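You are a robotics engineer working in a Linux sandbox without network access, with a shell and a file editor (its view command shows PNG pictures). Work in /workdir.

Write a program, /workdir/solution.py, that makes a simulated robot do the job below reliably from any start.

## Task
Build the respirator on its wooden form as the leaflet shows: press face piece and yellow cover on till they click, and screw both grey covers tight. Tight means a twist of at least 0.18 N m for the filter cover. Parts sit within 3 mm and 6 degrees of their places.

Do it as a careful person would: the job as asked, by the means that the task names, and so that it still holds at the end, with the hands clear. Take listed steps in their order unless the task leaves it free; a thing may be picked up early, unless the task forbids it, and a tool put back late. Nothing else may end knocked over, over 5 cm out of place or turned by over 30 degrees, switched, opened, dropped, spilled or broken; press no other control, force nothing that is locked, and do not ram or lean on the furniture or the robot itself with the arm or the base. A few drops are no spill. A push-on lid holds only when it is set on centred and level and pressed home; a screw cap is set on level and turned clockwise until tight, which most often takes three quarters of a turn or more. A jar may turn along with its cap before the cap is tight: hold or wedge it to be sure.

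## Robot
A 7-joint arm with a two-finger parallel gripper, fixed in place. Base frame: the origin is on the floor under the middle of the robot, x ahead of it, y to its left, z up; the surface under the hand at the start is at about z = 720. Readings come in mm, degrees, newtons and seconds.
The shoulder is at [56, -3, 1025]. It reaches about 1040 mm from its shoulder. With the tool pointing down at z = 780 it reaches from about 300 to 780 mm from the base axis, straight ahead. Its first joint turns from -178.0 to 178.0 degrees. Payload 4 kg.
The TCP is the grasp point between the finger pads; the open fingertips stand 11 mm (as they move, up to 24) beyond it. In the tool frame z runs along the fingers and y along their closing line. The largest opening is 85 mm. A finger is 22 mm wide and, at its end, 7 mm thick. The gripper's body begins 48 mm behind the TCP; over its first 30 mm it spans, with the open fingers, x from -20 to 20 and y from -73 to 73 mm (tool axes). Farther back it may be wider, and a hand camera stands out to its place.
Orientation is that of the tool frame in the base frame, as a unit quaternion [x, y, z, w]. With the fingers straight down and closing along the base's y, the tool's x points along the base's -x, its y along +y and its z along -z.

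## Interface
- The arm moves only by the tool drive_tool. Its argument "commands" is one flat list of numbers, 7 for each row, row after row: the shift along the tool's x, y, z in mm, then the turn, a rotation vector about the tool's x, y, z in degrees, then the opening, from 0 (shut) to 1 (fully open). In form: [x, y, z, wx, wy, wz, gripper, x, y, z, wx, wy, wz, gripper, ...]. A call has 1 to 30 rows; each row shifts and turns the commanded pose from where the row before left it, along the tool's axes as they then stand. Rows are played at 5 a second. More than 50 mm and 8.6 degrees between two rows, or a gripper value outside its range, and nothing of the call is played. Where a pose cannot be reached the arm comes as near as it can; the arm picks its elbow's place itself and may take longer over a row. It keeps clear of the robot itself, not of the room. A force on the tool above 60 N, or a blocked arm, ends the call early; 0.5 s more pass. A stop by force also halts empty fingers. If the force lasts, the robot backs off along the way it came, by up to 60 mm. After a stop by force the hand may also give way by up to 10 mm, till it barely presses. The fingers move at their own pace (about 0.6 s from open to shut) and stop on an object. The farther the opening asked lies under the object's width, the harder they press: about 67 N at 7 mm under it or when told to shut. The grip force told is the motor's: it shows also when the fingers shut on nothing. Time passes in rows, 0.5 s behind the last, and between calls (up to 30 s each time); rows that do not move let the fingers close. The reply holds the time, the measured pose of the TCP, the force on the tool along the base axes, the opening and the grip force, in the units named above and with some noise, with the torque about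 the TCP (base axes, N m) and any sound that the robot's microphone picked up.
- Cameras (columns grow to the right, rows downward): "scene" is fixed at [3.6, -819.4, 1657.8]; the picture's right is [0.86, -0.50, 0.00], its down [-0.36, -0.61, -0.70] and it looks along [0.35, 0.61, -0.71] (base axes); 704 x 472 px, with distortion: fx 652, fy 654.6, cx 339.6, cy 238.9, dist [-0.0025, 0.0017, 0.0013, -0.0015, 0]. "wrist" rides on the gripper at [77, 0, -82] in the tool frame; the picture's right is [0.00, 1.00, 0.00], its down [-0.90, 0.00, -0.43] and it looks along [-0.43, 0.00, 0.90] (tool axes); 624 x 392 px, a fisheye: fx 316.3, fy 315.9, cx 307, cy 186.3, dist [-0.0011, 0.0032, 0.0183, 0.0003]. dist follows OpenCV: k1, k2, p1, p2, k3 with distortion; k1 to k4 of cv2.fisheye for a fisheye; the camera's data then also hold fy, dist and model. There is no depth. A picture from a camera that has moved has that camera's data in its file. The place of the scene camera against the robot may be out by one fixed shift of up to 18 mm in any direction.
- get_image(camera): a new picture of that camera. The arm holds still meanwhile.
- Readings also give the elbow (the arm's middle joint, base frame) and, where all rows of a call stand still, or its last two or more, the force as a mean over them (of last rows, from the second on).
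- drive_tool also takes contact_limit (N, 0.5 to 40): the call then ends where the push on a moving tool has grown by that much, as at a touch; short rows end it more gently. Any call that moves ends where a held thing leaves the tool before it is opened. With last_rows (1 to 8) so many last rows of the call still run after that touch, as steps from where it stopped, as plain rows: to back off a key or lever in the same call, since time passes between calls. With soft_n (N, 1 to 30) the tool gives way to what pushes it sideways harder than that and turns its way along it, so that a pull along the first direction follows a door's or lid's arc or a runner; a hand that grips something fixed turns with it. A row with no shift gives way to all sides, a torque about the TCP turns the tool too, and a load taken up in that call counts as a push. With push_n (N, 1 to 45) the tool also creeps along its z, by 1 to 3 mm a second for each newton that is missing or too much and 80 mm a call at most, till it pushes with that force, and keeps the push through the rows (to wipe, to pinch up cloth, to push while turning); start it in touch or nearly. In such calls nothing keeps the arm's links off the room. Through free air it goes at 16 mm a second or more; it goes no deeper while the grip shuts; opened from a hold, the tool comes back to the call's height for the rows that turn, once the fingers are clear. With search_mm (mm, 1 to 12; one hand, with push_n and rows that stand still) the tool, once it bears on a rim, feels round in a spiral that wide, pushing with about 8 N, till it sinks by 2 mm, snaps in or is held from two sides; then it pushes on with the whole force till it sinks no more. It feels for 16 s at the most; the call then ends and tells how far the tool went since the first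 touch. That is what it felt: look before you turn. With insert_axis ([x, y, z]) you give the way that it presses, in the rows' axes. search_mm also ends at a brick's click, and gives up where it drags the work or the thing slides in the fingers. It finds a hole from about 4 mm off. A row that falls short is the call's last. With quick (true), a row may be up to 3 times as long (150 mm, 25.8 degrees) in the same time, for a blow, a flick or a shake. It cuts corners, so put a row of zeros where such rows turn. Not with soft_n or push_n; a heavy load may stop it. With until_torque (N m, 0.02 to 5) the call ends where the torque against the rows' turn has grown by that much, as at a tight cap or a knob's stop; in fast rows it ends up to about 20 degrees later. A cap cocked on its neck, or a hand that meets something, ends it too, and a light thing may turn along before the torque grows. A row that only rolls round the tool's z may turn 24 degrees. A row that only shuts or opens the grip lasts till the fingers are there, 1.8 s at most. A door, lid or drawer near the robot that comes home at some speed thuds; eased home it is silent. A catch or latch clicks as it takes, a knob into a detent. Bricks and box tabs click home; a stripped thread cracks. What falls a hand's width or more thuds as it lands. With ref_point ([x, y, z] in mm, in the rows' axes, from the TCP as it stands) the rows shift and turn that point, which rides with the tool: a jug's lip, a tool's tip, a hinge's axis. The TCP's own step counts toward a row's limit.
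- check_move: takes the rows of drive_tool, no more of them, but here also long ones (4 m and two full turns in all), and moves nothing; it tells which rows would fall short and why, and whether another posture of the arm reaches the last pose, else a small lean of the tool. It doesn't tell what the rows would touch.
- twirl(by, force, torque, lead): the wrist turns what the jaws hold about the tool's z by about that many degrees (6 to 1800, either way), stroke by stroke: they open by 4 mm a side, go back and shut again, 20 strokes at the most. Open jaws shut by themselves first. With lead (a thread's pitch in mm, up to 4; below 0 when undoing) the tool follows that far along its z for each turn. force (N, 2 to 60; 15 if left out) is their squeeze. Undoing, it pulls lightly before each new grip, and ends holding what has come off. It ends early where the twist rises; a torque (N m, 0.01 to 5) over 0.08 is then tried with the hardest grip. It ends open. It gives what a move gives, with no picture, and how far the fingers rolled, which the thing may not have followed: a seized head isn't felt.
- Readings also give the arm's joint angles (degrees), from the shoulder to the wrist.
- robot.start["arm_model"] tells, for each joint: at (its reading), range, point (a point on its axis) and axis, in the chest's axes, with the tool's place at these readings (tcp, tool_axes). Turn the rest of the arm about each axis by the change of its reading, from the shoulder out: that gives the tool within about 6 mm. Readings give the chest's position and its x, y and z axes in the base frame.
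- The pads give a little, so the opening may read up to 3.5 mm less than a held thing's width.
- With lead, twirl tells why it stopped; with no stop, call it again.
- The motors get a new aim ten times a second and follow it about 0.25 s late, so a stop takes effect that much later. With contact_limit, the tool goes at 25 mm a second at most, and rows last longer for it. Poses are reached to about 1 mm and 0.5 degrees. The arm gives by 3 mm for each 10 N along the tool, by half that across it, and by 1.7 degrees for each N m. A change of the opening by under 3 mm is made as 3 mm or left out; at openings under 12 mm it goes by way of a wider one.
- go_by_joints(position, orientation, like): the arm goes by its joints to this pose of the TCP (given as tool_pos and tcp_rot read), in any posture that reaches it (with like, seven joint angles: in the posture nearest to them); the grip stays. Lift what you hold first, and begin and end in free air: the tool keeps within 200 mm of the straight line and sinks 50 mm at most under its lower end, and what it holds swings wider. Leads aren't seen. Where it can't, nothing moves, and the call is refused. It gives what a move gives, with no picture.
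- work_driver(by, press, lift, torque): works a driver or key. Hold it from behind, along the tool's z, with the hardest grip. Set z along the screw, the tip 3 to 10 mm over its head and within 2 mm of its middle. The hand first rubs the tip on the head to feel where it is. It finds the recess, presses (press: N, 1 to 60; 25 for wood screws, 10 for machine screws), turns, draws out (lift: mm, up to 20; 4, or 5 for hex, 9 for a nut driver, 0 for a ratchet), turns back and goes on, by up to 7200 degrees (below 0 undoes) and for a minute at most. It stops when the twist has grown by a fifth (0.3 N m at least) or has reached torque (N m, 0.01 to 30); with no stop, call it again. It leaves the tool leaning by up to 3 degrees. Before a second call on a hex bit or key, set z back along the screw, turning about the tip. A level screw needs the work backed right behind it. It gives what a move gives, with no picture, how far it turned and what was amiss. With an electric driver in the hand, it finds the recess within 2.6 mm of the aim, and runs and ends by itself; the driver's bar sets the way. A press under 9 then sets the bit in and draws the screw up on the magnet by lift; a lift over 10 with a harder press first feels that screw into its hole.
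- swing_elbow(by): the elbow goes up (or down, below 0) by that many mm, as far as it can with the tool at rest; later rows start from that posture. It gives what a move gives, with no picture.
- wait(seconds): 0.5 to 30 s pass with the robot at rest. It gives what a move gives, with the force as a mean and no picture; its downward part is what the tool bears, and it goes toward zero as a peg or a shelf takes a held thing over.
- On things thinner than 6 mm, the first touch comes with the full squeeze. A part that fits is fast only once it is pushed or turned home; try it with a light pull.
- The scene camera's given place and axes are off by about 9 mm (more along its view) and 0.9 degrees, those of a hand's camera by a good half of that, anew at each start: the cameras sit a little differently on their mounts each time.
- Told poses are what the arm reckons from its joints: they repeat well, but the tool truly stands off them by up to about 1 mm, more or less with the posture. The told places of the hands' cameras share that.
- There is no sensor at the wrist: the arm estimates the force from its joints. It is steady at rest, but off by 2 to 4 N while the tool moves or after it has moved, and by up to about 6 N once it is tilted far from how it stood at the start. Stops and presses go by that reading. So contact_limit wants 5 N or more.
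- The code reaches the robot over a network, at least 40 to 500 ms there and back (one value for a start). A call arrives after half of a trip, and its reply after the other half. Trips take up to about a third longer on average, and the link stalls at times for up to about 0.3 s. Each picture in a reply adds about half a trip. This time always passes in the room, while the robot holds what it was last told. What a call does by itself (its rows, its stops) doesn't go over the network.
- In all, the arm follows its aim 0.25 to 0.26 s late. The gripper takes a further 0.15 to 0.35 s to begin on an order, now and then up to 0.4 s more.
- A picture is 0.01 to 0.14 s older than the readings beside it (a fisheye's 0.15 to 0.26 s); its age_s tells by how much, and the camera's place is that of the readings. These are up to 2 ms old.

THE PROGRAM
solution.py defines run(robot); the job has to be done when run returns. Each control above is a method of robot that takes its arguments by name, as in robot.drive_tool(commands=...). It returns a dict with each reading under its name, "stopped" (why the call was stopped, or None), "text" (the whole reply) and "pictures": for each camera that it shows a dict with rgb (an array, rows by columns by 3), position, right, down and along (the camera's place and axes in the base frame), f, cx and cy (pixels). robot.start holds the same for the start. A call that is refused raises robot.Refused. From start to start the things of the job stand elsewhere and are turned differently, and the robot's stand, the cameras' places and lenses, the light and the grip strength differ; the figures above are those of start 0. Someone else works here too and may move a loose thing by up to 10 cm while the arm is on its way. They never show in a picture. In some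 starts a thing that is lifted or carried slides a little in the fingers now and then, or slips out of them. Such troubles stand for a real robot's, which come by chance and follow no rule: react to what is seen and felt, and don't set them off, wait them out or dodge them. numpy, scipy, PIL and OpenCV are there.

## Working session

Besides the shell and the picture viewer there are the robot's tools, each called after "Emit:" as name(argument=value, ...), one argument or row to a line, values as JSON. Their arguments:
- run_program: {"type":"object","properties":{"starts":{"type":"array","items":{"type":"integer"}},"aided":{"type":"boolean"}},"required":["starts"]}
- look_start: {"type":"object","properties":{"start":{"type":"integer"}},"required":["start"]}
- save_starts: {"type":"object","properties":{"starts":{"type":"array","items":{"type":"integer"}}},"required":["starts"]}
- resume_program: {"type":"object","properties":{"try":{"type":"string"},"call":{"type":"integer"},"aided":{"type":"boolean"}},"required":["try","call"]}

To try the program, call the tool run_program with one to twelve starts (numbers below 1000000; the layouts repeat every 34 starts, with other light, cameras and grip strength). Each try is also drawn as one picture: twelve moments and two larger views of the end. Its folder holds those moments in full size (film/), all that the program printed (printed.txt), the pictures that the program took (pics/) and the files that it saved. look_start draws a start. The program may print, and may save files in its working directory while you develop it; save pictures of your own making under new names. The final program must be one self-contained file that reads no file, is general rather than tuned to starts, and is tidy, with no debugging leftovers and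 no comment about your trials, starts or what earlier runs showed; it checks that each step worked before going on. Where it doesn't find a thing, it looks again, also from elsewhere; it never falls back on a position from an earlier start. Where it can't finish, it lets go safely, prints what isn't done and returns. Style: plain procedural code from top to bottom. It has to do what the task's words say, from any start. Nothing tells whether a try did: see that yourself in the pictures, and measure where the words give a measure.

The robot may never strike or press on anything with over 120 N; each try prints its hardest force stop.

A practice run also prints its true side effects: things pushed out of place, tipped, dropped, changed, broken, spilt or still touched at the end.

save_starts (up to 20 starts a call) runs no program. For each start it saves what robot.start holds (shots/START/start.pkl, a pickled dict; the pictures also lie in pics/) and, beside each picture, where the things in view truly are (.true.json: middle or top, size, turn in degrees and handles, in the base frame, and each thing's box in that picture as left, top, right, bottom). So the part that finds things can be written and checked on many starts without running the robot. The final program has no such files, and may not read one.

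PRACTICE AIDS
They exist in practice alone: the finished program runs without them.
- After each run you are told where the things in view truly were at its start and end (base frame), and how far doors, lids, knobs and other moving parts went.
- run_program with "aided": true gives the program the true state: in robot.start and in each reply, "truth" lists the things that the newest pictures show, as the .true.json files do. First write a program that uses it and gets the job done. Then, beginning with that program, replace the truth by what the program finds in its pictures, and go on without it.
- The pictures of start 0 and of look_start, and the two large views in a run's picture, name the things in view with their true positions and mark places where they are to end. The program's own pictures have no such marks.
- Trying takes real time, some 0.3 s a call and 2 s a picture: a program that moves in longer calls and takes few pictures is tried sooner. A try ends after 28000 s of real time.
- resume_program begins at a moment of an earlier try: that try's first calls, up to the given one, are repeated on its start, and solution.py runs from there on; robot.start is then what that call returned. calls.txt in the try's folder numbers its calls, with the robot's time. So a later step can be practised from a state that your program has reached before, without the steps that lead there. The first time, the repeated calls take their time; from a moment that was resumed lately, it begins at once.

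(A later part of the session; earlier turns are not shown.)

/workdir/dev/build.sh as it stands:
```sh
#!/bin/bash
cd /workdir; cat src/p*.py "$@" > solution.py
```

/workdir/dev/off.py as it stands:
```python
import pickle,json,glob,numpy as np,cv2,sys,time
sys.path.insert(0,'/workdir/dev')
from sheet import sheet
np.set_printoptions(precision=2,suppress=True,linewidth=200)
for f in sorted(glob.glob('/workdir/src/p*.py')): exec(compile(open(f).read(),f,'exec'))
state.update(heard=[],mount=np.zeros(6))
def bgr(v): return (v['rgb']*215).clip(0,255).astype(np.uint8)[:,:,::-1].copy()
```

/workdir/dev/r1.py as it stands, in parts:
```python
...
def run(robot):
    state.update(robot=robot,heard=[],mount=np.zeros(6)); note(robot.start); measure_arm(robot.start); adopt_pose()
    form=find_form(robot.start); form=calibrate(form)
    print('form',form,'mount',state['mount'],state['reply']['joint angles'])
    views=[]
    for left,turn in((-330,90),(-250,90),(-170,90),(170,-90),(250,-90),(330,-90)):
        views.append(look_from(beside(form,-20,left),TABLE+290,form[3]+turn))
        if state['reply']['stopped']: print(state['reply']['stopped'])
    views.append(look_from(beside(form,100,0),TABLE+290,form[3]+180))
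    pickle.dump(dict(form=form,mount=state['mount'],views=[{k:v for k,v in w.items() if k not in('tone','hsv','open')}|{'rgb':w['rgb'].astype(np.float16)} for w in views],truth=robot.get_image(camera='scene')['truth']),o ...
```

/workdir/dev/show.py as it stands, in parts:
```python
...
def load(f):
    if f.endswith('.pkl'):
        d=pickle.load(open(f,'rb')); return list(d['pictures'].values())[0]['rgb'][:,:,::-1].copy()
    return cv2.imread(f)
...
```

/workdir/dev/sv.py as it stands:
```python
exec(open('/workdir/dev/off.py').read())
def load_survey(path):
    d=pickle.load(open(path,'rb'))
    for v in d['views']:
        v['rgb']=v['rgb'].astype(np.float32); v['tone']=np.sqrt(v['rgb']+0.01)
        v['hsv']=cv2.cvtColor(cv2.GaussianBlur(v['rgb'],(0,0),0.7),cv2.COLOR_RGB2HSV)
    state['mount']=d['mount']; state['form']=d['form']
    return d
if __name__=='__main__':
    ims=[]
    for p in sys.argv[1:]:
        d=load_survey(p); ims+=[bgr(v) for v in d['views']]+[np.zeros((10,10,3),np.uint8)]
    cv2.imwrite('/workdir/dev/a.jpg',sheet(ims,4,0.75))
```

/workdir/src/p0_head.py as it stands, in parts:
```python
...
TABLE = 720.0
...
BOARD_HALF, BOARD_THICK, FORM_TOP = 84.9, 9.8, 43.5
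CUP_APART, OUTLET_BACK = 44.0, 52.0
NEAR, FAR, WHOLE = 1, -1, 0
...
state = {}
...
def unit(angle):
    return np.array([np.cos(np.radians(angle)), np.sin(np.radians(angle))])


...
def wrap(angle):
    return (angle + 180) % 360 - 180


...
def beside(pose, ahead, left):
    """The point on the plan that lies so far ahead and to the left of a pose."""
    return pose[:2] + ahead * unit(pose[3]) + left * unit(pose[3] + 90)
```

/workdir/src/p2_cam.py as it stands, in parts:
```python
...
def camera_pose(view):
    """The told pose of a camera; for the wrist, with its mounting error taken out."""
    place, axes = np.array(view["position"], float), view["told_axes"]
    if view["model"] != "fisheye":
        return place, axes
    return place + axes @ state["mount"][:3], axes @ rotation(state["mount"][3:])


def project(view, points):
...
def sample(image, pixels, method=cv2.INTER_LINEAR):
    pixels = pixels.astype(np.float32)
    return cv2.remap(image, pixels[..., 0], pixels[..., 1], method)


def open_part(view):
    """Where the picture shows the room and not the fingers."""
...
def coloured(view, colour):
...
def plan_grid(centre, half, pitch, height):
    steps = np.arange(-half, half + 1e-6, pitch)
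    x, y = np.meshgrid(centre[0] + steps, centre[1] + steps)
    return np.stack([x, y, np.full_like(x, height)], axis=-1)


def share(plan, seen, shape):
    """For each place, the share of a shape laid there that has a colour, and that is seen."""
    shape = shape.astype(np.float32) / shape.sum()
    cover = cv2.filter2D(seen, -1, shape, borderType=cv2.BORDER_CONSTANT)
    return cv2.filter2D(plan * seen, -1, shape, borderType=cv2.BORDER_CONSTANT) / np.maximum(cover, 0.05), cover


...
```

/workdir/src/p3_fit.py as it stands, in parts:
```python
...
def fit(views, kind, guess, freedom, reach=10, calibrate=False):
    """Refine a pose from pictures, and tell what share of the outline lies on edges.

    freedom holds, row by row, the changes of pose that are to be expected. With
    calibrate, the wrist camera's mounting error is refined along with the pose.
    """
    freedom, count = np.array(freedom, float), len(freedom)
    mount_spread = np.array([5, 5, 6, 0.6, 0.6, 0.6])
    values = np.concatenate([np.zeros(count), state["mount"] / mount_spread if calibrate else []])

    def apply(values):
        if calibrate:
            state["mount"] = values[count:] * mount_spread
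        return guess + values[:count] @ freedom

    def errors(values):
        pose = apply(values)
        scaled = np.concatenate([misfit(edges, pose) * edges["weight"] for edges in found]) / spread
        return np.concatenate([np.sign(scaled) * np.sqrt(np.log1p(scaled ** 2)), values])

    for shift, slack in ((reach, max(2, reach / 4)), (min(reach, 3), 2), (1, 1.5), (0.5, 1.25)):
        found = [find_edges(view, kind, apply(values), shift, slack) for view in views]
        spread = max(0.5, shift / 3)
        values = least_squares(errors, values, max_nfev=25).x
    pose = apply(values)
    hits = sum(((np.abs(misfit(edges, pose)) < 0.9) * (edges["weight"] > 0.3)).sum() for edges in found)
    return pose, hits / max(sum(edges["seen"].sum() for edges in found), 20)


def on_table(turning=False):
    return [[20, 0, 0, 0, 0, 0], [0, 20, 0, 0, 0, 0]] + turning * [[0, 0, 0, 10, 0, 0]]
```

View /workdir/dev/a.jpg

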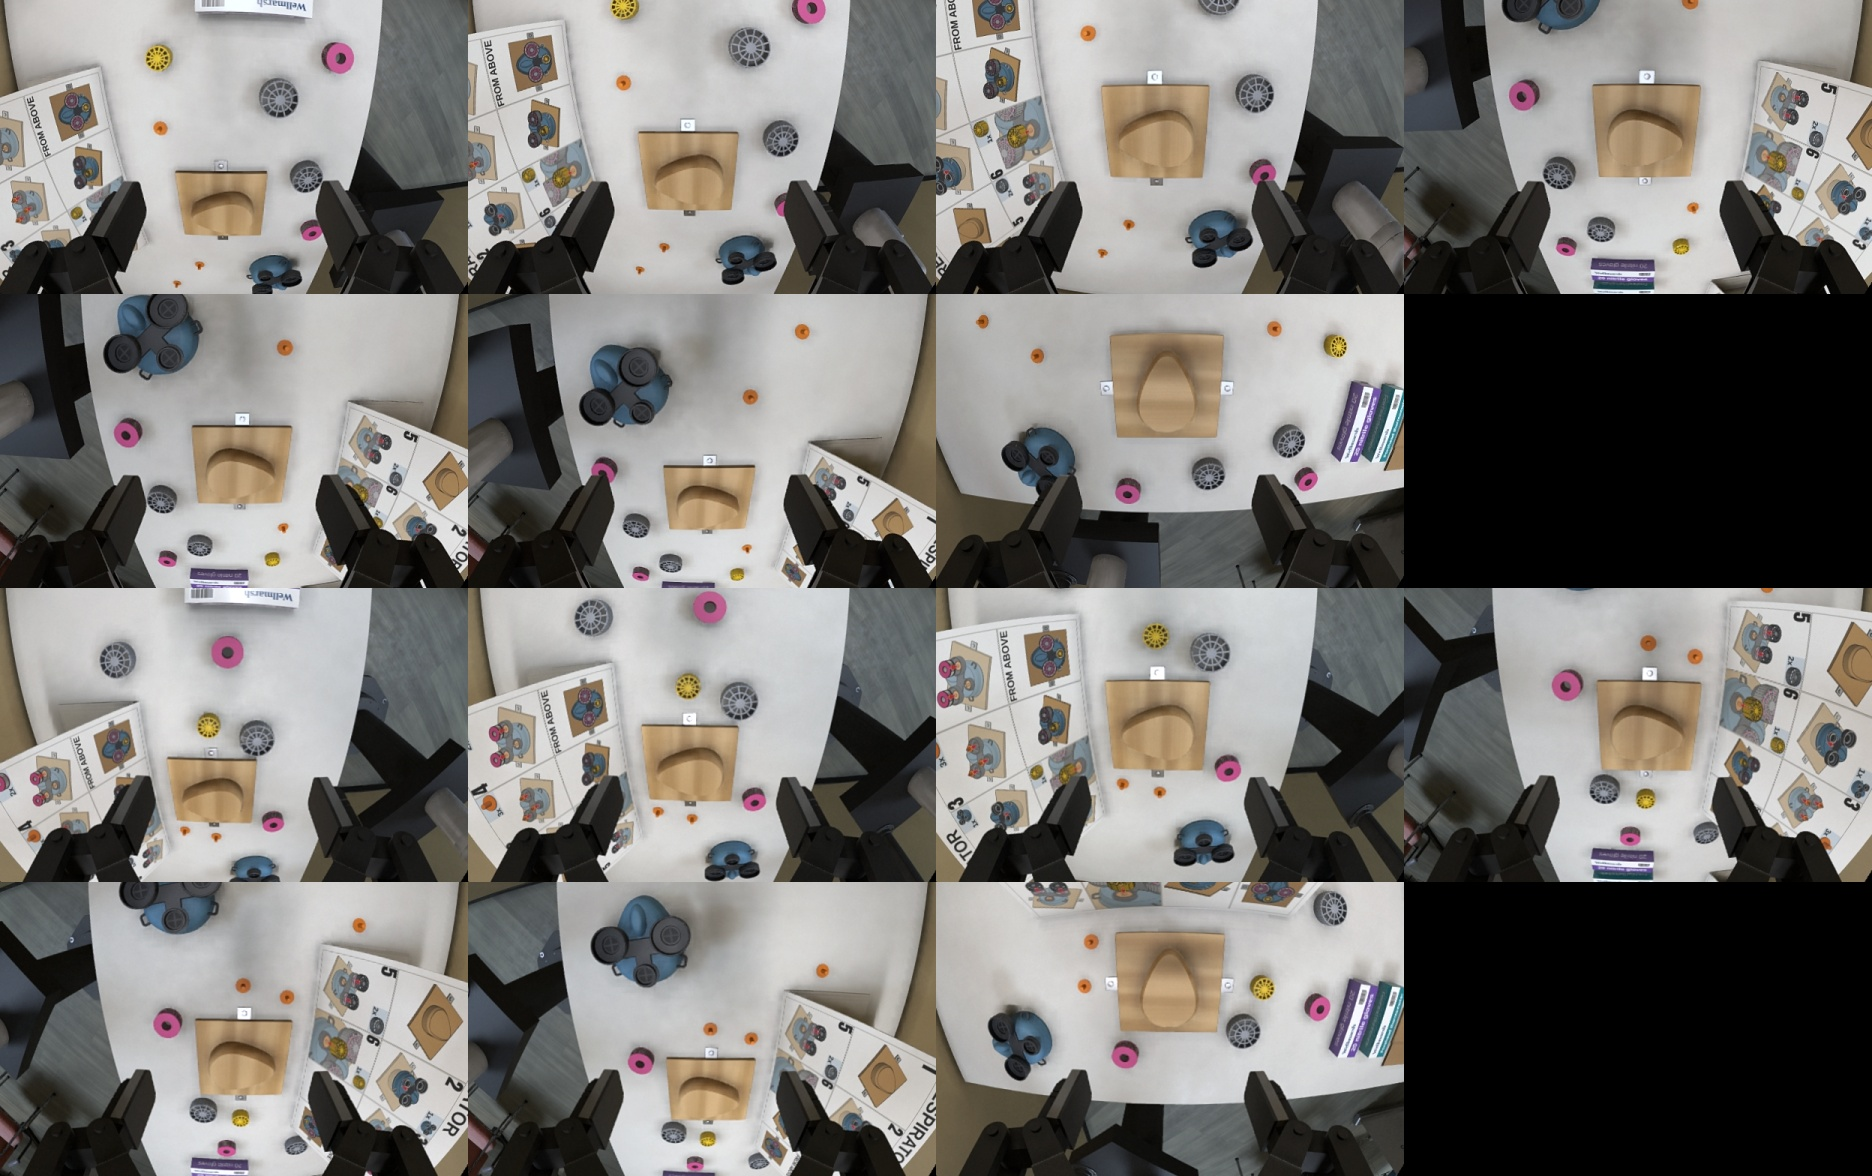

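```bash
cd /workdir && sed -i 's/((-330,90),(-250,90),(-170,90),(170,-90),(250,-90),(330,-90))/((-380,90),(-290,90),(-200,90),(200,-90),(290,-90),(380,-90))/' dev/r1.py && sed -i "s/print('form',form,'mount',state\['mount'\],state\['reply'\]\['joint angles'\])/print('form',form[[0,1,3]],'mount',state['mount'])/" dev/r1.py && dev/build.sh dev/r1.py && tail -12 solution.py
```

```text
import pickle
np.set_printoptions(precision=2,suppress=True,linewidth=200)
def run(robot):
    state.update(robot=robot,heard=[],mount=np.zeros(6)); note(robot.start); measure_arm(robot.start); adopt_pose()
    form=find_form(robot.start); form=calibrate(form)
    print('form',form[[0,1,3]],'mount',state['mount'])
    views=[]
    for left,turn in((-380,90),(-290,90),(-200,90),(200,-90),(290,-90),(380,-90)):
        views.append(look_from(beside(form,-20,left),TABLE+290,form[3]+turn))
        if state['reply']['stopped']: print(state['reply']['stopped'])
    views.append(look_from(beside(form,100,0),TABLE+290,form[3]+180))
    pickle.dump(dict(form=form,mount=state['mount'],views=[{k:v for k,v in w.items() if k not in('tone','hsv','open')}|{'rgb':w['rgb'].astype(np.float16)} for w in views],truth=robot.get_image(camera='scene')['truth']),open('survey.pkl','wb'))
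```

Emit:
run_program(
  starts=[0,3,4,7,10,11,13,15,16,18],
  aided=true,
)

```text
start 0: the program ran to its end; ended at 43 s after 26 calls; force stops 0; side effects: none; picture: runs/013_start0/film.png
truly, at the start (base frame, mm): valve disc middle [599.0, 97.0, 729.0], turned 122.0 degrees; valve disc middle [400.0, -53.0, 729.0], turned -160.0 degrees; valve disc middle [445.0, 33.0, 729.0], turned 155.0 degrees; pleated filter middle [331.0, -163.0, 731.0], turned 156.0 degrees; pleated filter middle [447.0, -358.0, 731.0], turned -121.0 degrees; respirator face piece middle [409.0, 180.0, 751.0], turned -54.0 degrees; filter cover middle [595.0, -256.0, 732.0], turned 29.0 degrees; filter cover middle [342.0, -276.0, 732.0], turned -161.0 degrees; outlet cover middle [582.0, -371.0, 731.0], turned -10.0 degrees; glove pack middle [460.0, -480.0, 739.0], turned -1.0 degrees; thermometer box middle [460.0, -580.0, 740.0], turned 1.0 degrees
truly, at the end (base frame, mm): valve disc middle [599.0, 97.0, 729.0], turned 122.0 degrees; valve disc middle [400.0, -53.0, 729.0], turned -160.0 degrees; valve disc middle [445.0, 33.0, 729.0], turned 155.0 degrees; pleated filter middle [331.0, -163.0, 731.0], turned 156.0 degrees; pleated filter middle [447.0, -358.0, 731.0], turned -121.0 degrees; respirator face piece middle [409.0, 180.0, 751.0], turned -54.0 degrees; filter cover middle [595.0, -256.0, 732.0], turned 29.0 degrees; filter cover middle [342.0, -276.0, 732.0], turned -161.0 degrees; outlet cover middle [582.0, -371.0, 731.0], turned -10.0 degrees; respirator leaflet middle [787.0, -115.0, 853.0], turned -100.0 degrees
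truly, parts that move: brown carton left top flap turns from 90 (shut) to 0 (open) degrees: 0 at the start, 0 to 0 on the way, 0 at the end; brown carton left wall turns from 90 (shut) to 0 (open) degrees: 2 at the start, 2 to 2 on the way, 2 at the end
form [ 511.28 -100.59  360.81] mount [-1.71  0.02  8.45  0.1  -0.09 -0.85]

start 3: the program ran to its end; ended at 43 s after 26 calls; force stops 0; side effects: none; picture: runs/013_start3/film.png
truly, at the start (base frame, mm): valve disc middle [433.0, 464.0, 729.0], turned 19.0 degrees; valve disc middle [276.0, 515.0, 729.0], turned 59.0 degrees; valve disc middle [364.0, 164.0, 729.0], turned -125.0 degrees; pleated filter middle [624.0, 218.0, 731.0], turned -52.0 degrees; pleated filter middle [441.0, 129.0, 731.0], turned 21.0 degrees; respirator face piece middle [265.0, 358.0, 751.0], turned 40.0 degrees; filter cover middle [737.0, 148.0, 732.0], turned -4.0 degrees; filter cover middle [558.0, 128.0, 732.0], turned 48.0 degrees; outlet cover middle [581.0, 406.0, 731.0], turned 47.0 degrees
truly, at the end (base frame, mm): valve disc middle [433.0, 464.0, 729.0], turned 19.0 degrees; valve disc middle [276.0, 515.0, 729.0], turned 59.0 degrees; valve disc middle [364.0, 164.0, 729.0], turned -125.0 degrees; pleated filter middle [624.0, 218.0, 731.0], turned -52.0 degrees; pleated filter middle [441.0, 129.0, 731.0], turned 21.0 degrees; respirator face piece middle [265.0, 358.0, 751.0], turned 40.0 degrees; filter cover middle [737.0, 148.0, 732.0], turned -4.0 degrees; filter cover middle [558.0, 128.0, 732.0], turned 48.0 degrees; outlet cover middle [581.0, 406.0, 731.0], turned 47.0 degrees; respirator leaflet middle [761.0, 421.0, 853.0], turned -45.0 degrees
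truly, parts that move: brown carton left top flap turns from 90 (shut) to 0 (open) degrees: 0 at the start, 0 to 0 on the way, 0 at the end; brown carton left wall turns from 90 (shut) to 0 (open) degrees: 2 at the start, 2 to 2 on the way, 2 at the end
form [501.24 291.05  45.54] mount [ 1.83 -4.29 11.63 -0.36  0.34 -0.02]

start 4: the program ran to its end; ended at 41 s after 26 calls; force stops 0; side effects: none; picture: runs/013_start4/film.png
truly, at the start (base frame, mm): valve disc middle [315.0, 575.0, 729.0], turned 166.0 degrees; valve disc middle [349.0, 212.0, 729.0], turned 89.0 degrees; valve disc middle [425.0, 539.0, 729.0], turned 45.0 degrees; pleated filter middle [448.0, 235.0, 731.0], turned 68.0 degrees; pleated filter middle [602.0, 304.0, 731.0], turned -52.0 degrees; respirator face piece middle [288.0, 393.0, 751.0], turned -30.0 degrees; filter cover middle [612.0, 425.0, 732.0], turned -114.0 degrees; filter cover middle [699.0, 266.0, 732.0], turned -158.0 degrees; outlet cover middle [546.0, 207.0, 731.0], turned 134.0 degrees
truly, at the end (base frame, mm): valve disc middle [315.0, 575.0, 729.0], turned 166.0 degrees; valve disc middle [349.0, 212.0, 729.0], turned 89.0 degrees; valve disc middle [425.0, 539.0, 729.0], turned 45.0 degrees; pleated filter middle [448.0, 235.0, 731.0], turned 68.0 degrees; pleated filter middle [602.0, 304.0, 731.0], turned -52.0 degrees; respirator face piece middle [288.0, 393.0, 751.0], turned -30.0 degrees; filter cover middle [612.0, 425.0, 732.0], turned -114.0 degrees; filter cover middle [699.0, 266.0, 732.0], turned -158.0 degrees; outlet cover middle [546.0, 207.0, 731.0], turned 134.0 degrees; respirator leaflet middle [651.0, 624.0, 853.0], turned -46.0 degrees
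truly, parts that move: brown carton left top flap turns from 90 (shut) to 0 (open) degrees: 0 at the start, 0 to 0 on the way, 0 at the end; brown carton left wall turns from 90 (shut) to 0 (open) degrees: 2 at the start, 2 to 2 on the way, 2 at the end
form [466.89 395.28  44.56] mount [ 0.27 -1.8  10.83 -0.29  0.43  0.05]

start 7: the program ran to its end; ended at 47 s after 26 calls; force stops 0; side effects: none; picture: runs/013_start7/film.png
truly, at the start (base frame, mm): valve disc middle [687.0, 327.0, 729.0], turned 57.0 degrees; valve disc middle [275.0, 602.0, 729.0], turned -100.0 degrees; valve disc middle [345.0, 268.0, 729.0], turned 165.0 degrees; pleated filter middle [324.0, 193.0, 731.0], turned -65.0 degrees; pleated filter middle [592.0, 50.0, 731.0], turned 40.0 degrees; respirator face piece middle [271.0, 370.0, 751.0], turned -41.0 degrees; filter cover middle [815.0, 174.0, 732.0], turned 127.0 degrees; filter cover middle [658.0, 158.0, 732.0], turned -135.0 degrees; outlet cover middle [744.0, 230.0, 731.0], turned -104.0 degrees
truly, at the end (base frame, mm): valve disc middle [687.0, 327.0, 729.0], turned 57.0 degrees; valve disc middle [275.0, 602.0, 729.0], turned -100.0 degrees; valve disc middle [345.0, 268.0, 729.0], turned 165.0 degrees; pleated filter middle [324.0, 193.0, 731.0], turned -65.0 degrees; pleated filter middle [592.0, 50.0, 731.0], turned 40.0 degrees; respirator face piece middle [271.0, 370.0, 751.0], turned -41.0 degrees; filter cover middle [815.0, 174.0, 732.0], turned 127.0 degrees; filter cover middle [658.0, 158.0, 732.0], turned -135.0 degrees; outlet cover middle [744.0, 230.0, 731.0], turned -104.0 degrees; respirator leaflet middle [711.0, 513.0, 853.0], turned -43.0 degrees
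truly, parts that move: brown carton left top flap turns from 90 (shut) to 0 (open) degrees: 0 at the start, 0 to 0 on the way, 0 at the end; brown carton left wall turns from 90 (shut) to 0 (open) degrees: 2 at the start, 2 to 2 on the way, 2 at the end
form [501.51 290.31  44.87] mount [ 0.21 -1.19  9.9   0.04  0.02 -0.29]

start 10: the program ran to its end; ended at 49 s after 26 calls; force stops 0; side effects: none; picture: runs/013_start10/film.png
truly, at the start (base frame, mm): valve disc middle [376.0, 379.0, 729.0], turned -56.0 degrees; valve disc middle [392.0, 587.0, 729.0], turned -127.0 degrees; valve disc middle [402.0, 226.0, 729.0], turned 133.0 degrees; pleated filter middle [790.0, 199.0, 731.0], turned -157.0 degrees; pleated filter middle [629.0, 144.0, 731.0], turned -135.0 degrees; respirator face piece middle [259.0, 312.0, 751.0], turned 44.0 degrees; filter cover middle [462.0, 500.0, 732.0], turned 36.0 degrees; filter cover middle [476.0, 59.0, 732.0], turned -108.0 degrees; outlet cover middle [698.0, 182.0, 731.0], turned 111.0 degrees; glove pack middle [735.0, -14.0, 739.0], turned 44.0 degrees
truly, at the end (base frame, mm): valve disc middle [376.0, 379.0, 729.0], turned -56.0 degrees; valve disc middle [392.0, 587.0, 729.0], turned -127.0 degrees; valve disc middle [402.0, 226.0, 729.0], turned 133.0 degrees; pleated filter middle [790.0, 199.0, 731.0], turned -157.0 degrees; pleated filter middle [629.0, 144.0, 731.0], turned -135.0 degrees; respirator face piece middle [259.0, 312.0, 751.0], turned 44.0 degrees; filter cover middle [462.0, 500.0, 732.0], turned 36.0 degrees; filter cover middle [476.0, 59.0, 732.0], turned -108.0 degrees; outlet cover middle [698.0, 182.0, 731.0], turned 111.0 degrees; respirator leaflet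 middle [672.0, 513.0, 853.0], turned -45.0 degrees
truly, parts that move: brown carton left top flap turns from 90 (shut) to 0 (open) degrees: 0 at the start, 0 to 0 on the way, 0 at the end; brown carton left wall turns from 90 (shut) to 0 (open) degrees: 2 at the start, 2 to 2 on the way, 2 at the end
form [502.1  289.96  45.15] mount [-0.27 -5.48  2.43 -0.1   0.01  0.01]

start 11: the program ran to its end; ended at 42 s after 26 calls; force stops 0; side effects: none; picture: runs/013_start11/film.png
truly, at the start (base frame, mm): valve disc middle [593.0, 228.0, 729.0], turned -54.0 degrees; valve disc middle [647.0, -130.0, 729.0], turned -171.0 degrees; valve disc middle [655.0, 55.0, 729.0], turned 162.0 degrees; pleated filter middle [643.0, -350.0, 731.0], turned -139.0 degrees; pleated filter middle [324.0, -243.0, 731.0], turned -25.0 degrees; respirator face piece middle [407.0, 105.0, 751.0], turned -91.0 degrees; filter cover middle [483.0, -273.0, 732.0], turned 48.0 degrees; filter cover middle [342.0, -347.0, 732.0], turned 173.0 degrees; outlet cover middle [322.0, -29.0, 731.0], turned -26.0 degrees
truly, at the end (base frame, mm): valve disc middle [593.0, 228.0, 729.0], turned -54.0 degrees; valve disc middle [647.0, -130.0, 729.0], turned -171.0 degrees; valve disc middle [655.0, 55.0, 729.0], turned 162.0 degrees; pleated filter middle [643.0, -350.0, 731.0], turned -139.0 degrees; pleated filter middle [324.0, -243.0, 731.0], turned -25.0 degrees; respirator face piece middle [407.0, 105.0, 751.0], turned -91.0 degrees; filter cover middle [483.0, -273.0, 732.0], turned 48.0 degrees; filter cover middle [342.0, -347.0, 732.0], turned 173.0 degrees; outlet cover middle [322.0, -29.0, 731.0], turned -26.0 degrees; respirator leaflet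 middle [812.0, -22.0, 853.0], turned -87.0 degrees
truly, parts that move: brown carton left top flap turns from 90 (shut) to 0 (open) degrees: 0 at the start, 0 to 0 on the way, 0 at the end; brown carton left wall turns from 90 (shut) to 0 (open) degrees: 2 at the start, 2 to 2 on the way, 2 at the end
form [ 509.17 -100.13    0.25] mount [-0.55  5.86  1.91 -0.57 -0.43 -0.4 ]

start 13: the program ran to its end; ended at 45 s after 26 calls; force stops 0; side effects: none; picture: runs/013_start13/film.png
truly, at the start (base frame, mm): valve disc middle [373.0, 529.0, 729.0], turned 73.0 degrees; valve disc middle [500.0, 497.0, 729.0], turned 125.0 degrees; valve disc middle [425.0, 249.0, 729.0], turned 13.0 degrees; pleated filter middle [535.0, 141.0, 731.0], turned -74.0 degrees; pleated filter middle [687.0, 345.0, 731.0], turned -19.0 degrees; respirator face piece middle [334.0, 366.0, 751.0], turned -26.0 degrees; filter cover middle [708.0, 209.0, 732.0], turned -108.0 degrees; filter cover middle [670.0, 69.0, 732.0], turned -149.0 degrees; outlet cover middle [614.0, 410.0, 731.0], turned -61.0 degrees; glove pack middle [771.0, 21.0, 739.0], turned 44.0 degrees; thermometer box middle [841.0, -49.0, 740.0], turned 46.0 degrees
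truly, at the end (base frame, mm): valve disc middle [373.0, 529.0, 729.0], turned 73.0 degrees; valve disc middle [500.0, 497.0, 729.0], turned 125.0 degrees; valve disc middle [425.0, 249.0, 729.0], turned 13.0 degrees; pleated filter middle [535.0, 141.0, 731.0], turned -74.0 degrees; pleated filter middle [687.0, 345.0, 731.0], turned -19.0 degrees; respirator face piece middle [334.0, 366.0, 751.0], turned -26.0 degrees; filter cover middle [708.0, 209.0, 732.0], turned -108.0 degrees; filter cover middle [670.0, 69.0, 732.0], turned -149.0 degrees; outlet cover middle [614.0, 410.0, 731.0], turned -61.0 degrees; respirator leaflet middle [762.0, 476.0, 853.0], turned -45.0 degrees
form [536.16 325.5   44.82] mount [-5.5   4.81 -7.04 -0.09 -0.08 -0.12]

start 15: the program ran to its end; ended at 53 s after 26 calls; force stops 0; side effects: none; picture: runs/013_start15/film.png
truly, at the start (base frame, mm): valve disc middle [186.0, 622.0, 729.0], turned -109.0 degrees; valve disc middle [485.0, 683.0, 729.0], turned -45.0 degrees; valve disc middle [361.0, 533.0, 729.0], turned -26.0 degrees; pleated filter middle [498.0, 234.0, 731.0], turned -81.0 degrees; pleated filter middle [425.0, 157.0, 731.0], turned 172.0 degrees; respirator face piece middle [224.0, 487.0, 751.0], turned -41.0 degrees; filter cover middle [598.0, 170.0, 732.0], turned 175.0 degrees; filter cover middle [335.0, 288.0, 732.0], turned -46.0 degrees; outlet cover middle [609.0, 343.0, 731.0], turned 17.0 degrees; glove pack middle [700.0, 92.0, 739.0], turned 44.0 degrees; thermometer box middle [771.0, 21.0, 740.0], turned 46.0 degrees; brown carton left bottom flap middle [815.0, -168.0, 728.0], turned to 0.0 degrees (shut 90.0, open 0.0); brown carton left wall middle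 [873.0, -109.0, 728.0], turned to 2.0 degrees (shut 90.0, open 0.0); brown carton front bottom flap middle [837.0, -195.0, 722.0], turned to 0.0 degrees (shut 90.0, open 0.0)
truly, at the end (base frame, mm): valve disc middle [186.0, 622.0, 729.0], turned -109.0 degrees; valve disc middle [485.0, 683.0, 729.0], turned -45.0 degrees; valve disc middle [361.0, 533.0, 729.0], turned -26.0 degrees; pleated filter middle [498.0, 234.0, 731.0], turned -81.0 degrees; pleated filter middle [425.0, 157.0, 731.0], turned 172.0 degrees; respirator face piece middle [224.0, 487.0, 751.0], turned -41.0 degrees; filter cover middle [598.0, 170.0, 732.0], turned 175.0 degrees; filter cover middle [335.0, 288.0, 732.0], turned -46.0 degrees; outlet cover middle [609.0, 343.0, 731.0], turned 17.0 degrees; respirator leaflet middle [722.0, 567.0, 853.0], turned -41.0 degrees
truly, parts that move: brown carton left bottom flap turns from 90 (shut) to 0 (open) degrees: 0 at the start, 0 to 0 on the way, 0 at the end; brown carton left wall turns from 90 (shut) to 0 (open) degrees: 2 at the start, 2 to 2 on the way, 2 at the end; brown carton front bottom flap turns from 90 (shut) to 0 (open) degrees: 0 at the start, 0 to 0 on the way, 0 at the end; brown carton left top flap turns from 90 (shut) to 0 (open) degrees: 0 at the start, 0 to 0 on the way, 0 at the end
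form [465.73 395.89  44.9 ] mount [-0.56  2.73  9.31 -0.29 -0.24  0.26]

start 16: the program ran to its end; ended at 41 s after 26 calls; force stops 0; side effects: none; picture: runs/013_start16/film.png
truly, at the start (base frame, mm): valve disc middle [427.0, -36.0, 729.0], turned 166.0 degrees; valve disc middle [644.0, -188.0, 729.0], turned -37.0 degrees; valve disc middle [519.0, -301.0, 729.0], turned -39.0 degrees; pleated filter middle [361.0, -192.0, 731.0], turned 141.0 degrees; pleated filter middle [406.0, -424.0, 731.0], turned -116.0 degrees; respirator face piece middle [470.0, 116.0, 751.0], turned 60.0 degrees; filter cover middle [610.0, -290.0, 732.0], turned 115.0 degrees; filter cover middle [335.0, -293.0, 732.0], turned -119.0 degrees; outlet cover middle [435.0, -339.0, 731.0], turned 53.0 degrees; glove pack middle [460.0, -530.0, 739.0], turned -1.0 degrees
truly, at the end (base frame, mm): valve disc middle [427.0, -36.0, 729.0], turned 166.0 degrees; valve disc middle [644.0, -188.0, 729.0], turned -37.0 degrees; valve disc middle [519.0, -301.0, 729.0], turned -39.0 degrees; pleated filter middle [361.0, -192.0, 731.0], turned 141.0 degrees; pleated filter middle [406.0, -424.0, 731.0], turned -116.0 degrees; respirator face piece middle [470.0, 116.0, 751.0], turned 60.0 degrees; filter cover middle [610.0, -290.0, 732.0], turned 115.0 degrees; filter cover middle [335.0, -293.0, 732.0], turned -119.0 degrees; outlet cover middle [435.0, -339.0, 731.0], turned 53.0 degrees; respirator leaflet middle [799.0, -70.0, 853.0], turned -91.0 degrees
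truly, parts that move: brown carton left top flap turns from 90 (shut) to 0 (open) degrees: 0 at the start, 0 to 0 on the way, 0 at the end; brown carton left wall turns from 90 (shut) to 0 (open) degrees: 2 at the start, 2 to 2 on the way, 2 at the end
form [ 510.37 -150.81    0.5 ] mount [-2.79 -2.49 -4.75 -0.85 -0.16 -0.61]

start 18: the program ran to its end; ended at 49 s after 26 calls; force stops 0; side effects: none; picture: runs/013_start18/film.png
truly, at the start (base frame, mm): valve disc middle [628.0, 7.0, 729.0], turned 148.0 degrees; valve disc middle [358.0, -230.0, 729.0], turned -94.0 degrees; valve disc middle [543.0, 39.0, 729.0], turned 110.0 degrees; pleated filter middle [556.0, -422.0, 731.0], turned -164.0 degrees; pleated filter middle [652.0, -432.0, 731.0], turned 39.0 degrees; respirator face piece middle [415.0, 27.0, 751.0], turned 109.0 degrees; filter cover middle [620.0, -274.0, 732.0], turned -72.0 degrees; filter cover middle [642.0, -135.0, 732.0], turned -4.0 degrees; outlet cover middle [408.0, -354.0, 731.0], turned 96.0 degrees; respirator leaflet middle [816.0, -65.0, 853.0], turned -92.0 degrees
truly, at the end (base frame, mm): valve disc middle [628.0, 7.0, 729.0], turned 148.0 degrees; valve disc middle [358.0, -230.0, 729.0], turned -94.0 degrees; valve disc middle [543.0, 39.0, 729.0], turned 110.0 degrees; pleated filter middle [556.0, -422.0, 731.0], turned -164.0 degrees; pleated filter middle [652.0, -432.0, 731.0], turned 39.0 degrees; respirator face piece middle [415.0, 27.0, 751.0], turned 109.0 degrees; filter cover middle [620.0, -274.0, 732.0], turned -72.0 degrees; filter cover middle [642.0, -135.0, 732.0], turned -4.0 degrees; outlet cover middle [408.0, -354.0, 731.0], turned 96.0 degrees; respirator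 leaflet middle [816.0, -65.0, 853.0], turned -92.0 degrees
truly, parts that move: brown carton left top flap turns from 90 (shut) to 0 (open) degrees: 0 at the start, 0 to 0 on the way, 0 at the end; brown carton left wall turns from 90 (shut) to 0 (open) degrees: 2 at the start, 2 to 2 on the way, 2 at the end
form [ 509.28 -151.03   -0.1 ] mount [ -0.53  -1.33 -13.51  -0.34  -0.24   0.09]
```

```bash
cd /workdir && cat > dev/lf.py <<'E'
exec(open('/workdir/dev/sv.py').read().split("if __name__")[0])
def rays(view, pixels):
    place, axes = camera_pose(view)
    lens = np.array([[view["f"], 0, view["cx"]], [0, view["fy"], view["cy"]], [0, 0, 1]])
    flat = cv2.fisheye.undistortPoints(np.array(pixels,float).reshape(-1, 1, 2), lens, np.array(view["dist"]))[:, 0]
    ways = np.column_stack([flat, np.ones(len(flat))]) @ axes.T
    return place, ways / np.linalg.norm(ways, axis=1, keepdims=True)

def triangulate(one, other):
    marks = []
    for view in (one, other):
        grey = np.clip(view["tone"].mean(axis=2) * 230, 0, 255).astype(np.uint8)
        marks.append(cv2.SIFT_create(contrastThreshold=0.02).detectAndCompute(grey, open_part(view).astype(np.uint8)))
    pairs = [best for best, second in cv2.BFMatcher().knnMatch(marks[0][1], marks[1][1], k=2) if best.distance < 0.8 * second.distance]
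    a, u = rays(one, [marks[0][0][pair.queryIdx].pt for pair in pairs])
    b, v = rays(other, [marks[1][0][pair.trainIdx].pt for pair in pairs])
    normal = np.cross(u, v)
    square = (normal ** 2).sum(axis=1)
    depth = (np.cross(b - a, v) * normal).sum(axis=1) / square
    gap = np.abs(normal @ (b - a)) / np.sqrt(square)
    return (a + depth[:, None] * u)[(gap < 1.5) & (depth > 100) & (square > 0.005)]
if __name__=='__main__':
  import matplotlib; matplotlib.use('Agg'); import matplotlib.pyplot as plt
E
python3 -c "import matplotlib" ; cat > dev/lf2.py <<'E'
exec(open('/workdir/dev/lf.py').read().split("if __name__=='__main__':\n  import")[0])
ims=[]
for p in sorted(glob.glob('/workdir/runs/01[23]_*/survey.pkl')):
    d=load_survey(p); V=d['views']; form=d['form']; t=time.time()
    P=np.concatenate([triangulate(V[i],V[j]) for i,j in((0,1),(1,2),(3,4),(4,5))])
    L=[t for t in d['truth'] if 'respirator leaflet' in t['name']][0]
    n=unit(L['yaw']+90); s=unit(L['yaw']+180); c=np.array(L['centre'][:2])
    a=(P[:,:2]-c)@n; l=(P[:,:2]-c)@s; h=P[:,2]-720
    k=(h>30)&(h<300)&(abs(l)<260)&(abs(a)<110)
    co=np.polyfit(h[k],a[k],1); r=a[k]-np.polyval(co,h[k]); g=abs(r)<6; co=np.polyfit(h[k][g],a[k][g],1)
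    print(p[14:28],len(P),'high',((h>45)&(h<300)).sum(),'leaf',k.sum(),'in',g.sum(),'lean %.1f base %.1f'%(np.degrees(np.arctan(co[0])),co[1]),'lat',np.sort(l[k][g])[[0,2,-3,-1]],'top %.0f'%h[k][g].max(),'base-form %.0f'%((c-form[:2])@n+co[1]),'lat off %.0f'%((c-form[:2])@s),'dyaw %.1f'%wrap(L['yaw']+90-form[3]),'t %.1f'%(time.time()-t))
E
python3 dev/lf2.py
```

```text
012_start1/sur 602 high 409 leaf 415 in 366 lean 29.8 base -98.4 lat [-215.46 -200.    194.45  211.95] top 193 base-form 174 lat off 86 dyaw -0.8 t 0.6
012_start14/su 515 high 357 leaf 347 in 308 lean 29.7 base -101.0 lat [-193.63 -192.6   198.41  200.31] top 188 base-form 194 lat off 97 dyaw 0.4 t 0.5
012_start2/sur 582 high 389 leaf 405 in 374 lean 29.3 base -97.3 lat [-195.09 -194.17  202.42  206.13] top 222 base-form 120 lat off 9 dyaw 0.7 t 0.5
012_start9/sur 385 high 229 leaf 211 in 201 lean 29.7 base -100.6 lat [-190.27 -187.43  197.64  198.8 ] top 191 base-form 184 lat off -83 dyaw 1.7 t 0.5
013_start0/sur 221 high 120 leaf 123 in 87 lean 26.8 base -90.3 lat [-194.55 -186.57  202.11  220.44] top 187 base-form 184 lat off 34 dyaw -10.8 t 0.5
013_start10/su 490 high 283 leaf 293 in 260 lean 29.7 base -98.6 lat [-213.22 -198.97  196.39  212.28] top 186 base-form 179 lat off 38 dyaw -0.1 t 0.5
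013_start11/su 325 high 187 leaf 164 in 141 lean 29.1 base -97.8 lat [-225.86 -212.4   194.3   195.07] top 170 base-form 209 lat off 62 dyaw 2.8 t 0.5
013_start13/su 334 high 199 leaf 188 in 178 lean 29.6 base -100.8 lat [-198.17 -196.53    5.32  196.67] top 187 base-form 165 lat off -53 dyaw 0.2 t 0.5
013_start15/su 426 high 245 leaf 234 in 225 lean 30.0 base -101.9 lat [-212.95 -192.17  196.83  217.75] top 177 base-form 195 lat off -81 dyaw 4.1 t 0.5
013_start16/su 309 high 185 leaf 182 in 155 lean 29.8 base -96.7 lat [-208.04 -195.49  198.89  217.43] top 181 base-form 190 lat off 86 dyaw -1.5 t 0.5
013_start18/su 401 high 247 leaf 244 in 233 lean 30.3 base -100.0 lat [-215.4  -202.31  195.04  195.16] top 173 base-form 204 lat off 97 dyaw -1.9 t 0.4
013_start3/sur 334 high 196 leaf 173 in 113 lean 29.0 base -98.7 lat [-173.32 -168.93  198.26  200.03] top 186 base-form 177 lat off -92 dyaw -0.5 t 0.4
013_start4/sur 479 high 267 leaf 252 in 243 lean 29.6 base -99.4 lat [-199.17 -197.33  198.81  208.95] top 186 base-form 192 lat off 37 dyaw -0.6 t 0.4
013_start7/sur 482 high 311 leaf 307 in 287 lean 29.7 base -99.5 lat [-217.26 -214.36  195.49  213.28] top 185 base-form 206 lat off -1 dyaw 2.1 t 0.5Traceback (most recent call last):
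  File "<string>", line 1, in <module>
    import matplotlib
ModuleNotFoundError: No module named 'matplotlib'
```

```bash
cd /workdir && cat >> src/p4_survey.py <<'E'
def sight_lines(view, pixels):
    place, axes = camera_pose(view)
    lens = np.array([[view["f"], 0, view["cx"]], [0, view["fy"], view["cy"]], [0, 0, 1]])
    flat = cv2.fisheye.undistortPoints(np.array(pixels).reshape(-1, 1, 2), lens, np.array(view["dist"]))[:, 0]
    ways = np.column_stack([flat, np.ones(len(flat))]) @ axes.T
    return place, ways / np.linalg.norm(ways, axis=1, keepdims=True)


def triangulate(one, other):
    """The points in space of the marks that two wrist pictures have in common."""
    marks = [cv2.SIFT_create(contrastThreshold=0.02).detectAndCompute(
        np.clip(230 * view["tone"].mean(axis=2), 0, 255).astype(np.uint8), open_part(view).astype(np.uint8))
        for view in (one, other)]
    pairs = [best for best, second in cv2.BFMatcher().knnMatch(marks[0][1], marks[1][1], k=2)
             if best.distance < 0.8 * second.distance]
    if not pairs:
        return np.zeros((0, 3))
    start, ways = sight_lines(one, [marks[0][0][pair.queryIdx].pt for pair in pairs])
    end, other_ways = sight_lines(other, [marks[1][0][pair.trainIdx].pt for pair in pairs])
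    normals = np.cross(ways, other_ways)
    sines = np.linalg.norm(normals, axis=1) + 1e-9
    depths = (np.cross(end - start, other_ways) * normals).sum(axis=1) / sines ** 2
    meet = (np.abs(normals @ (end - start)) < 1.5 * sines) & (depths > 100) & (sines > 0.07)
    return (start + depths[:, None] * ways)[meet]


def find_leaflet(rows):
    """The middle of the leaflet's lower edge, the way that it leans, and its half width."""
    points = np.concatenate([triangulate(*pair) for row in rows for pair in zip(row, row[1:])])
    points = points[(points[:, 2] > TABLE + 30) & (points[:, 2] < TABLE + LEAFLET_TALL)]
    face, pose = points[:0], None
    for turn in range(360):
        feet = points[:, :2] @ unit(turn) - (points[:, 2] - TABLE) * np.tan(np.radians(LEAFLET_LEAN))
        together = np.abs(feet - feet[:, None]) < 4
        if len(feet) and together.sum(axis=1).max() > len(face):
            chosen = together[together.sum(axis=1).argmax()]
            face, pose = points[chosen], np.array([*(feet[chosen].mean() * unit(turn)), TABLE, turn])
    if len(face) < 25:
        return None
    right, left = np.sort(face[:, :2] @ unit(pose[3] + 90))[[1, -2]]
    pose[:2] = beside(pose, 0, (left + right) / 2)
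    return np.array([*pose, max(LEAFLET_WIDE - (left - right) / 2, (left - right) / 2 + 5)])


E
sed -i 's/^CUP_APART, OUTLET_BACK = 44.0, 52.0/CUP_APART, OUTLET_BACK = 44.0, 52.0\nLEAFLET_WIDE, LEAFLET_TALL, LEAFLET_DEEP, LEAFLET_LEAN = 420.0, 265.0, 195.0, 30.0/' src/p0_head.py
sed -i 's/mount_spread = np.array(\[5, 5, 6,/mount_spread = np.array([5, 5, 8,/' src/p3_fit.py
cat > dev/lf2.py <<'E'
exec(open('/workdir/dev/sv.py').read().split("if __name__")[0])
out={}
for p in sorted(glob.glob('/workdir/runs/01[23]_*/survey.pkl')):
    d=load_survey(p); V=d['views']; form=d['form']; t=time.time()
    f=find_leaflet([V[:3],V[3:6]]); out[p]=f
    L=[t for t in d['truth'] if 'respirator leaflet' in t['name']][0]
    n=unit(L['yaw']+90); s=unit(L['yaw']+180); c=np.array(L['centre'][:2])
    print(p[14:28],'base %.1f lat %.1f turn %.1f half %.0f'%((f[:2]-c)@n,(f[:2]-c)@s,wrap(f[3]-L['yaw']-90),f[4]),'t %.1f'%(time.time()-t))
pickle.dump(out,open('/workdir/dev/leaflets.pkl','wb'))
E
python3 dev/lf2.py
```

```text
012_start1/sur base -98.6 lat -2.7 turn 0.0 half 223 t 0.6
012_start14/su base -102.6 lat 2.8 turn -1.0 half 221 t 0.5
012_start2/sur base -99.1 lat 7.7 turn -1.0 half 221 t 0.5
012_start9/sur base -101.3 lat 14.6 turn 0.0 half 236 t 0.4
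013_start0/sur base -97.6 lat 9.6 turn -2.0 half 226 t 0.4
013_start10/su base -99.7 lat -0.4 turn -1.0 half 222 t 0.5
013_start11/su base -100.7 lat -8.0 turn -1.0 half 217 t 0.4
013_start13/su base -99.9 lat -0.4 turn -1.0 half 224 t 0.4
013_start15/su base -101.9 lat 4.2 turn 0.0 half 224 t 0.4
013_start16/su base -98.1 lat 2.5 turn -1.0 half 223 t 0.4
013_start18/su base -99.5 lat 0.5 turn 0.0 half 225 t 0.4
013_start3/sur base -101.7 lat 21.8 turn -1.0 half 242 t 0.4
013_start4/sur base -100.9 lat 6.1 turn -1.0 half 216 t 0.4
013_start7/sur base -100.1 lat -7.8 turn 0.0 half 216 t 0.4
```

```bash
cd /workdir && cat > dev/sp.py <<'E'
exec(open('/workdir/dev/sv.py').read().split("if __name__")[0])
PARTS={"valve disc":("orange",12.5,2),"filter":("pink",24,22),"grey cover":("grey",29.5,23.7),"yellow cover":("yellow",19,21.7)}
NAMES={"valve disc":"valve disc","filter":"pleated filter","grey cover":"filter cover","yellow cover":"outlet cover","face piece":"respirator face piece"}
def leaflet_frame(points):
    pose = state["leaflet"]
    offsets, height = points[..., :2] - pose[:2], points[..., 2] - TABLE
    return offsets @ unit(pose[3]) - height * np.tan(np.radians(LEAFLET_LEAN)), np.abs(offsets @ unit(pose[3] + 90)) - pose[4], height

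def in_sight(view, points):
    seen = sample(open_part(view), project(view, points))
    if state["leaflet"] is not None:
        eye = camera_pose(view)[0]
        depth, eye_depth = leaflet_frame(points)[0], leaflet_frame(eye)[0]
        _, aside, height = leaflet_frame(points + (depth / (depth - eye_depth + 1e-9))[..., None] * (eye - points))
        seen *= ~((depth * eye_depth < 0) & (aside < 0) & (height < LEAFLET_TALL))
    return seen

def disc(inner, outer, pitch, at=(0,0), half=None):
    local = plan_grid([0, 0], pitch*np.ceil((half or outer)/pitch), pitch, 0)[..., :2]
    r = np.linalg.norm(local-at, axis=-1)
    return (r >= inner) & (r < outer)

def spot(views, kind, centre, half):
    colour, radius, height = PARTS[kind]
    grid = plan_grid(centre, half, 2.5, TABLE + height)
    total, count = 0, 0
    for view in views:
        plan, seen = sample(coloured(view, colour), project(view, grid)), in_sight(view, grid)
        inside, cover = share(plan, seen, disc(0, radius, 2.5))
        around, _ = share(plan, seen, disc(radius + 2, radius + 12, 2.5))
        eye = camera_pose(view)[0]
        weight = (cover > 0.8) * ((eye[2] - TABLE) / np.linalg.norm(grid - eye, axis=-1)) ** 3
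        total, count = total + weight * (inside - around), count + weight
    score = (total / (count + 0.05)).astype(np.float32)
    peaks = (score == cv2.dilate(score, np.ones((13, 13)))) & (score > 0.2)
    return sorted(((s, np.array([*p[:2], TABLE, 0, 0, 0])) for s, p in zip(score[peaks], grid[peaks])), key=lambda f: -f[0])
if __name__=='__main__':
  LF=pickle.load(open('/workdir/dev/leaflets.pkl','rb'))
  for p in sorted(glob.glob('/workdir/runs/01[23]_*/survey.pkl')):
    d=load_survey(p); V=d['views']; form=d['form']; state['leaflet']=LF[p]; t=time.time()
    print(p[14:28])
    for kind in PARTS:
        T=np.array([t['centre'][:2] for t in d['truth'] if t['name']==NAMES[kind]])
        s=''
        for sc,pose in spot(V,kind,form,560)[:6]:
            near=sorted([v for v in V if in_sight(v,pose[None,None,:3]+[0,0,10])[0,0]>0.9],key=lambda v:np.linalg.norm(camera_pose(v)[0]-pose[:3]))[:2]
            q=0
            if near: pose,q=fit(near,kind,pose,on_table(),reach=4)
            e=np.linalg.norm(T-pose[:2],axis=1).min()
            s+=' %.2f/%.2f/%s'%(sc,q,'%.1f'%e if e<10 else 'X')
        print('   ',kind[:6],s)
E
time python3 dev/sp.py
```

```text
012_start1/sur
    valve   0.83/1.00/1.8 0.80/1.00/1.8 0.79/0.59/0.8
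    filter  0.86/0.94/0.5 0.86/0.98/0.3
    grey c  0.71/0.83/0.5 0.63/0.86/0.5 0.44/0.31/X 0.41/0.19/X 0.40/0.13/X 0.38/0.33/X
    yellow  0.88/0.66/1.4
012_start14/su
    valve   0.81/0.44/3.4 0.80/0.52/2.0 0.79/1.00/1.8 0.23/0.24/X
    filter  0.88/0.98/3.5 0.87/0.92/1.1
    grey c  0.71/0.63/3.3 0.68/0.81/2.4 0.48/0.22/X 0.47/0.30/X 0.40/0.31/X 0.38/0.16/X
    yellow  0.88/0.65/1.1
012_start2/sur
    valve   0.92/1.00/X 0.83/1.00/1.4 0.83/0.66/0.5 0.24/0.28/X
    filter  0.90/0.98/1.8 0.86/0.95/1.5
    grey c  0.69/0.84/2.3 0.64/0.83/1.0 0.53/0.13/X 0.45/0.14/X 0.42/0.37/X 0.38/0.14/X
    yellow  0.86/0.62/1.7
012_start9/sur
    valve   0.87/1.00/0.7 0.86/0.99/2.3 0.82/0.72/1.3 0.25/0.33/X
    filter  0.88/0.98/0.3 0.87/0.97/1.4
    grey c  0.74/0.82/1.7 0.61/0.84/1.5 0.56/0.17/X 0.43/0.17/X 0.41/0.16/X 0.41/0.11/X
    yellow  0.80/0.72/2.6
013_start0/sur
    valve   0.76/0.95/2.0 0.76/0.98/1.7 0.75/0.65/2.6 0.21/0.28/X
    filter  0.82/0.67/1.7 0.80/0.91/0.8
    grey c  0.66/0.64/2.0 0.62/0.63/2.8 0.44/0.23/X 0.42/0.11/X 0.41/0.23/X 0.41/0.33/X
    yellow  0.80/0.71/1.9
013_start10/su
    valve   0.88/0.86/1.0 0.87/1.00/1.2 0.82/1.00/0.6 0.26/0.40/X
    filter  0.88/0.99/0.6 0.86/0.98/0.7
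    grey c  0.65/0.83/1.5 0.61/0.83/0.1 0.37/0.16/X 0.36/0.19/X 0.36/0.26/X 0.35/0.20/X
    yellow  0.86/0.70/0.3
013_start11/su
    valve   0.84/0.82/1.4 0.83/0.88/1.9 0.81/0.99/1.7 0.21/0.39/X
    filter  0.87/0.94/1.6 0.86/0.96/1.5
    grey c  0.68/0.85/0.3 0.68/0.80/1.1 0.42/0.27/X 0.42/0.27/X 0.41/0.23/X 0.40/0.27/X
    yellow  0.80/0.75/3.5
013_start13/su
    valve   0.84/0.64/0.2 0.83/0.83/1.5 0.79/1.00/0.5 0.24/0.19/X
    filter  0.88/0.99/2.9 0.88/0.97/0.8
    grey c  0.73/0.79/2.0 0.66/0.82/2.1 0.46/0.19/X 0.43/0.00/X 0.41/0.35/X 0.40/0.12/X
    yellow  0.82/0.58/0.5
013_start15/su
    valve   0.87/0.93/0.8 0.83/1.00/0.9 0.82/0.94/1.0 0.23/0.25/X
    filter  0.89/0.95/1.1 0.88/0.96/1.8
    grey c  0.72/0.81/1.2 0.57/0.76/1.7 0.47/0.26/X 0.39/0.15/X 0.38/0.36/X 0.37/0.20/X
    yellow  0.84/0.62/1.1
013_start16/su
    valve   0.84/0.93/1.5 0.83/0.84/1.1 0.82/0.99/2.4 0.21/0.29/X
    filter  0.88/0.85/1.5 0.86/0.96/1.0
    grey c  0.66/0.83/1.1 0.62/0.82/1.4 0.52/0.18/X 0.42/0.15/X 0.41/0.39/X 0.40/0.17/X
    yellow  0.84/0.63/0.8
013_start18/su
    valve   0.86/0.93/1.1 0.86/1.00/1.8 0.85/1.00/1.1
    filter  0.85/0.99/0.8 0.83/0.91/1.1
    grey c  0.65/0.84/0.9 0.64/0.77/1.3 0.48/0.19/X 0.48/0.23/X 0.41/0.32/X 0.40/0.21/X
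    yellow  0.84/0.69/1.0
013_start3/sur
    valve   0.83/0.64/1.1 0.82/1.00/1.3 0.81/0.88/1.0 0.25/0.31/X 0.24/0.32/X
    filter  0.88/0.88/2.7 0.86/0.66/2.4
    grey c  0.75/0.84/2.8 0.73/0.82/1.9 0.46/0.20/X 0.38/0.20/X 0.36/0.02/X 0.35/0.38/X
    yellow  0.75/0.62/1.9
013_start4/sur
    valve   0.86/1.00/1.7 0.85/0.94/1.3 0.83/0.94/1.6 0.22/0.28/X
    filter  0.89/0.98/0.8 0.87/0.92/0.7
    grey c  0.74/0.80/0.9 0.54/0.86/1.2 0.45/0.00/X 0.39/0.34/X 0.36/0.18/X 0.35/0.15/X
    yellow  0.85/0.64/1.0
013_start7/sur
    valve   0.87/0.94/1.0 0.85/0.77/1.9 0.84/0.80/0.6 0.33/0.60/X 0.23/0.34/X
    filter  0.89/0.96/0.9 0.88/0.88/1.8
    grey c  0.71/0.85/0.9 0.69/0.80/1.0 0.40/0.24/X 0.39/0.32/X 0.37/0.14/X 0.36/0.07/X
    yellow  0.85/0.69/0.7
real	0m31.551s
user	0m31.456s
sys	0m0.806s
```

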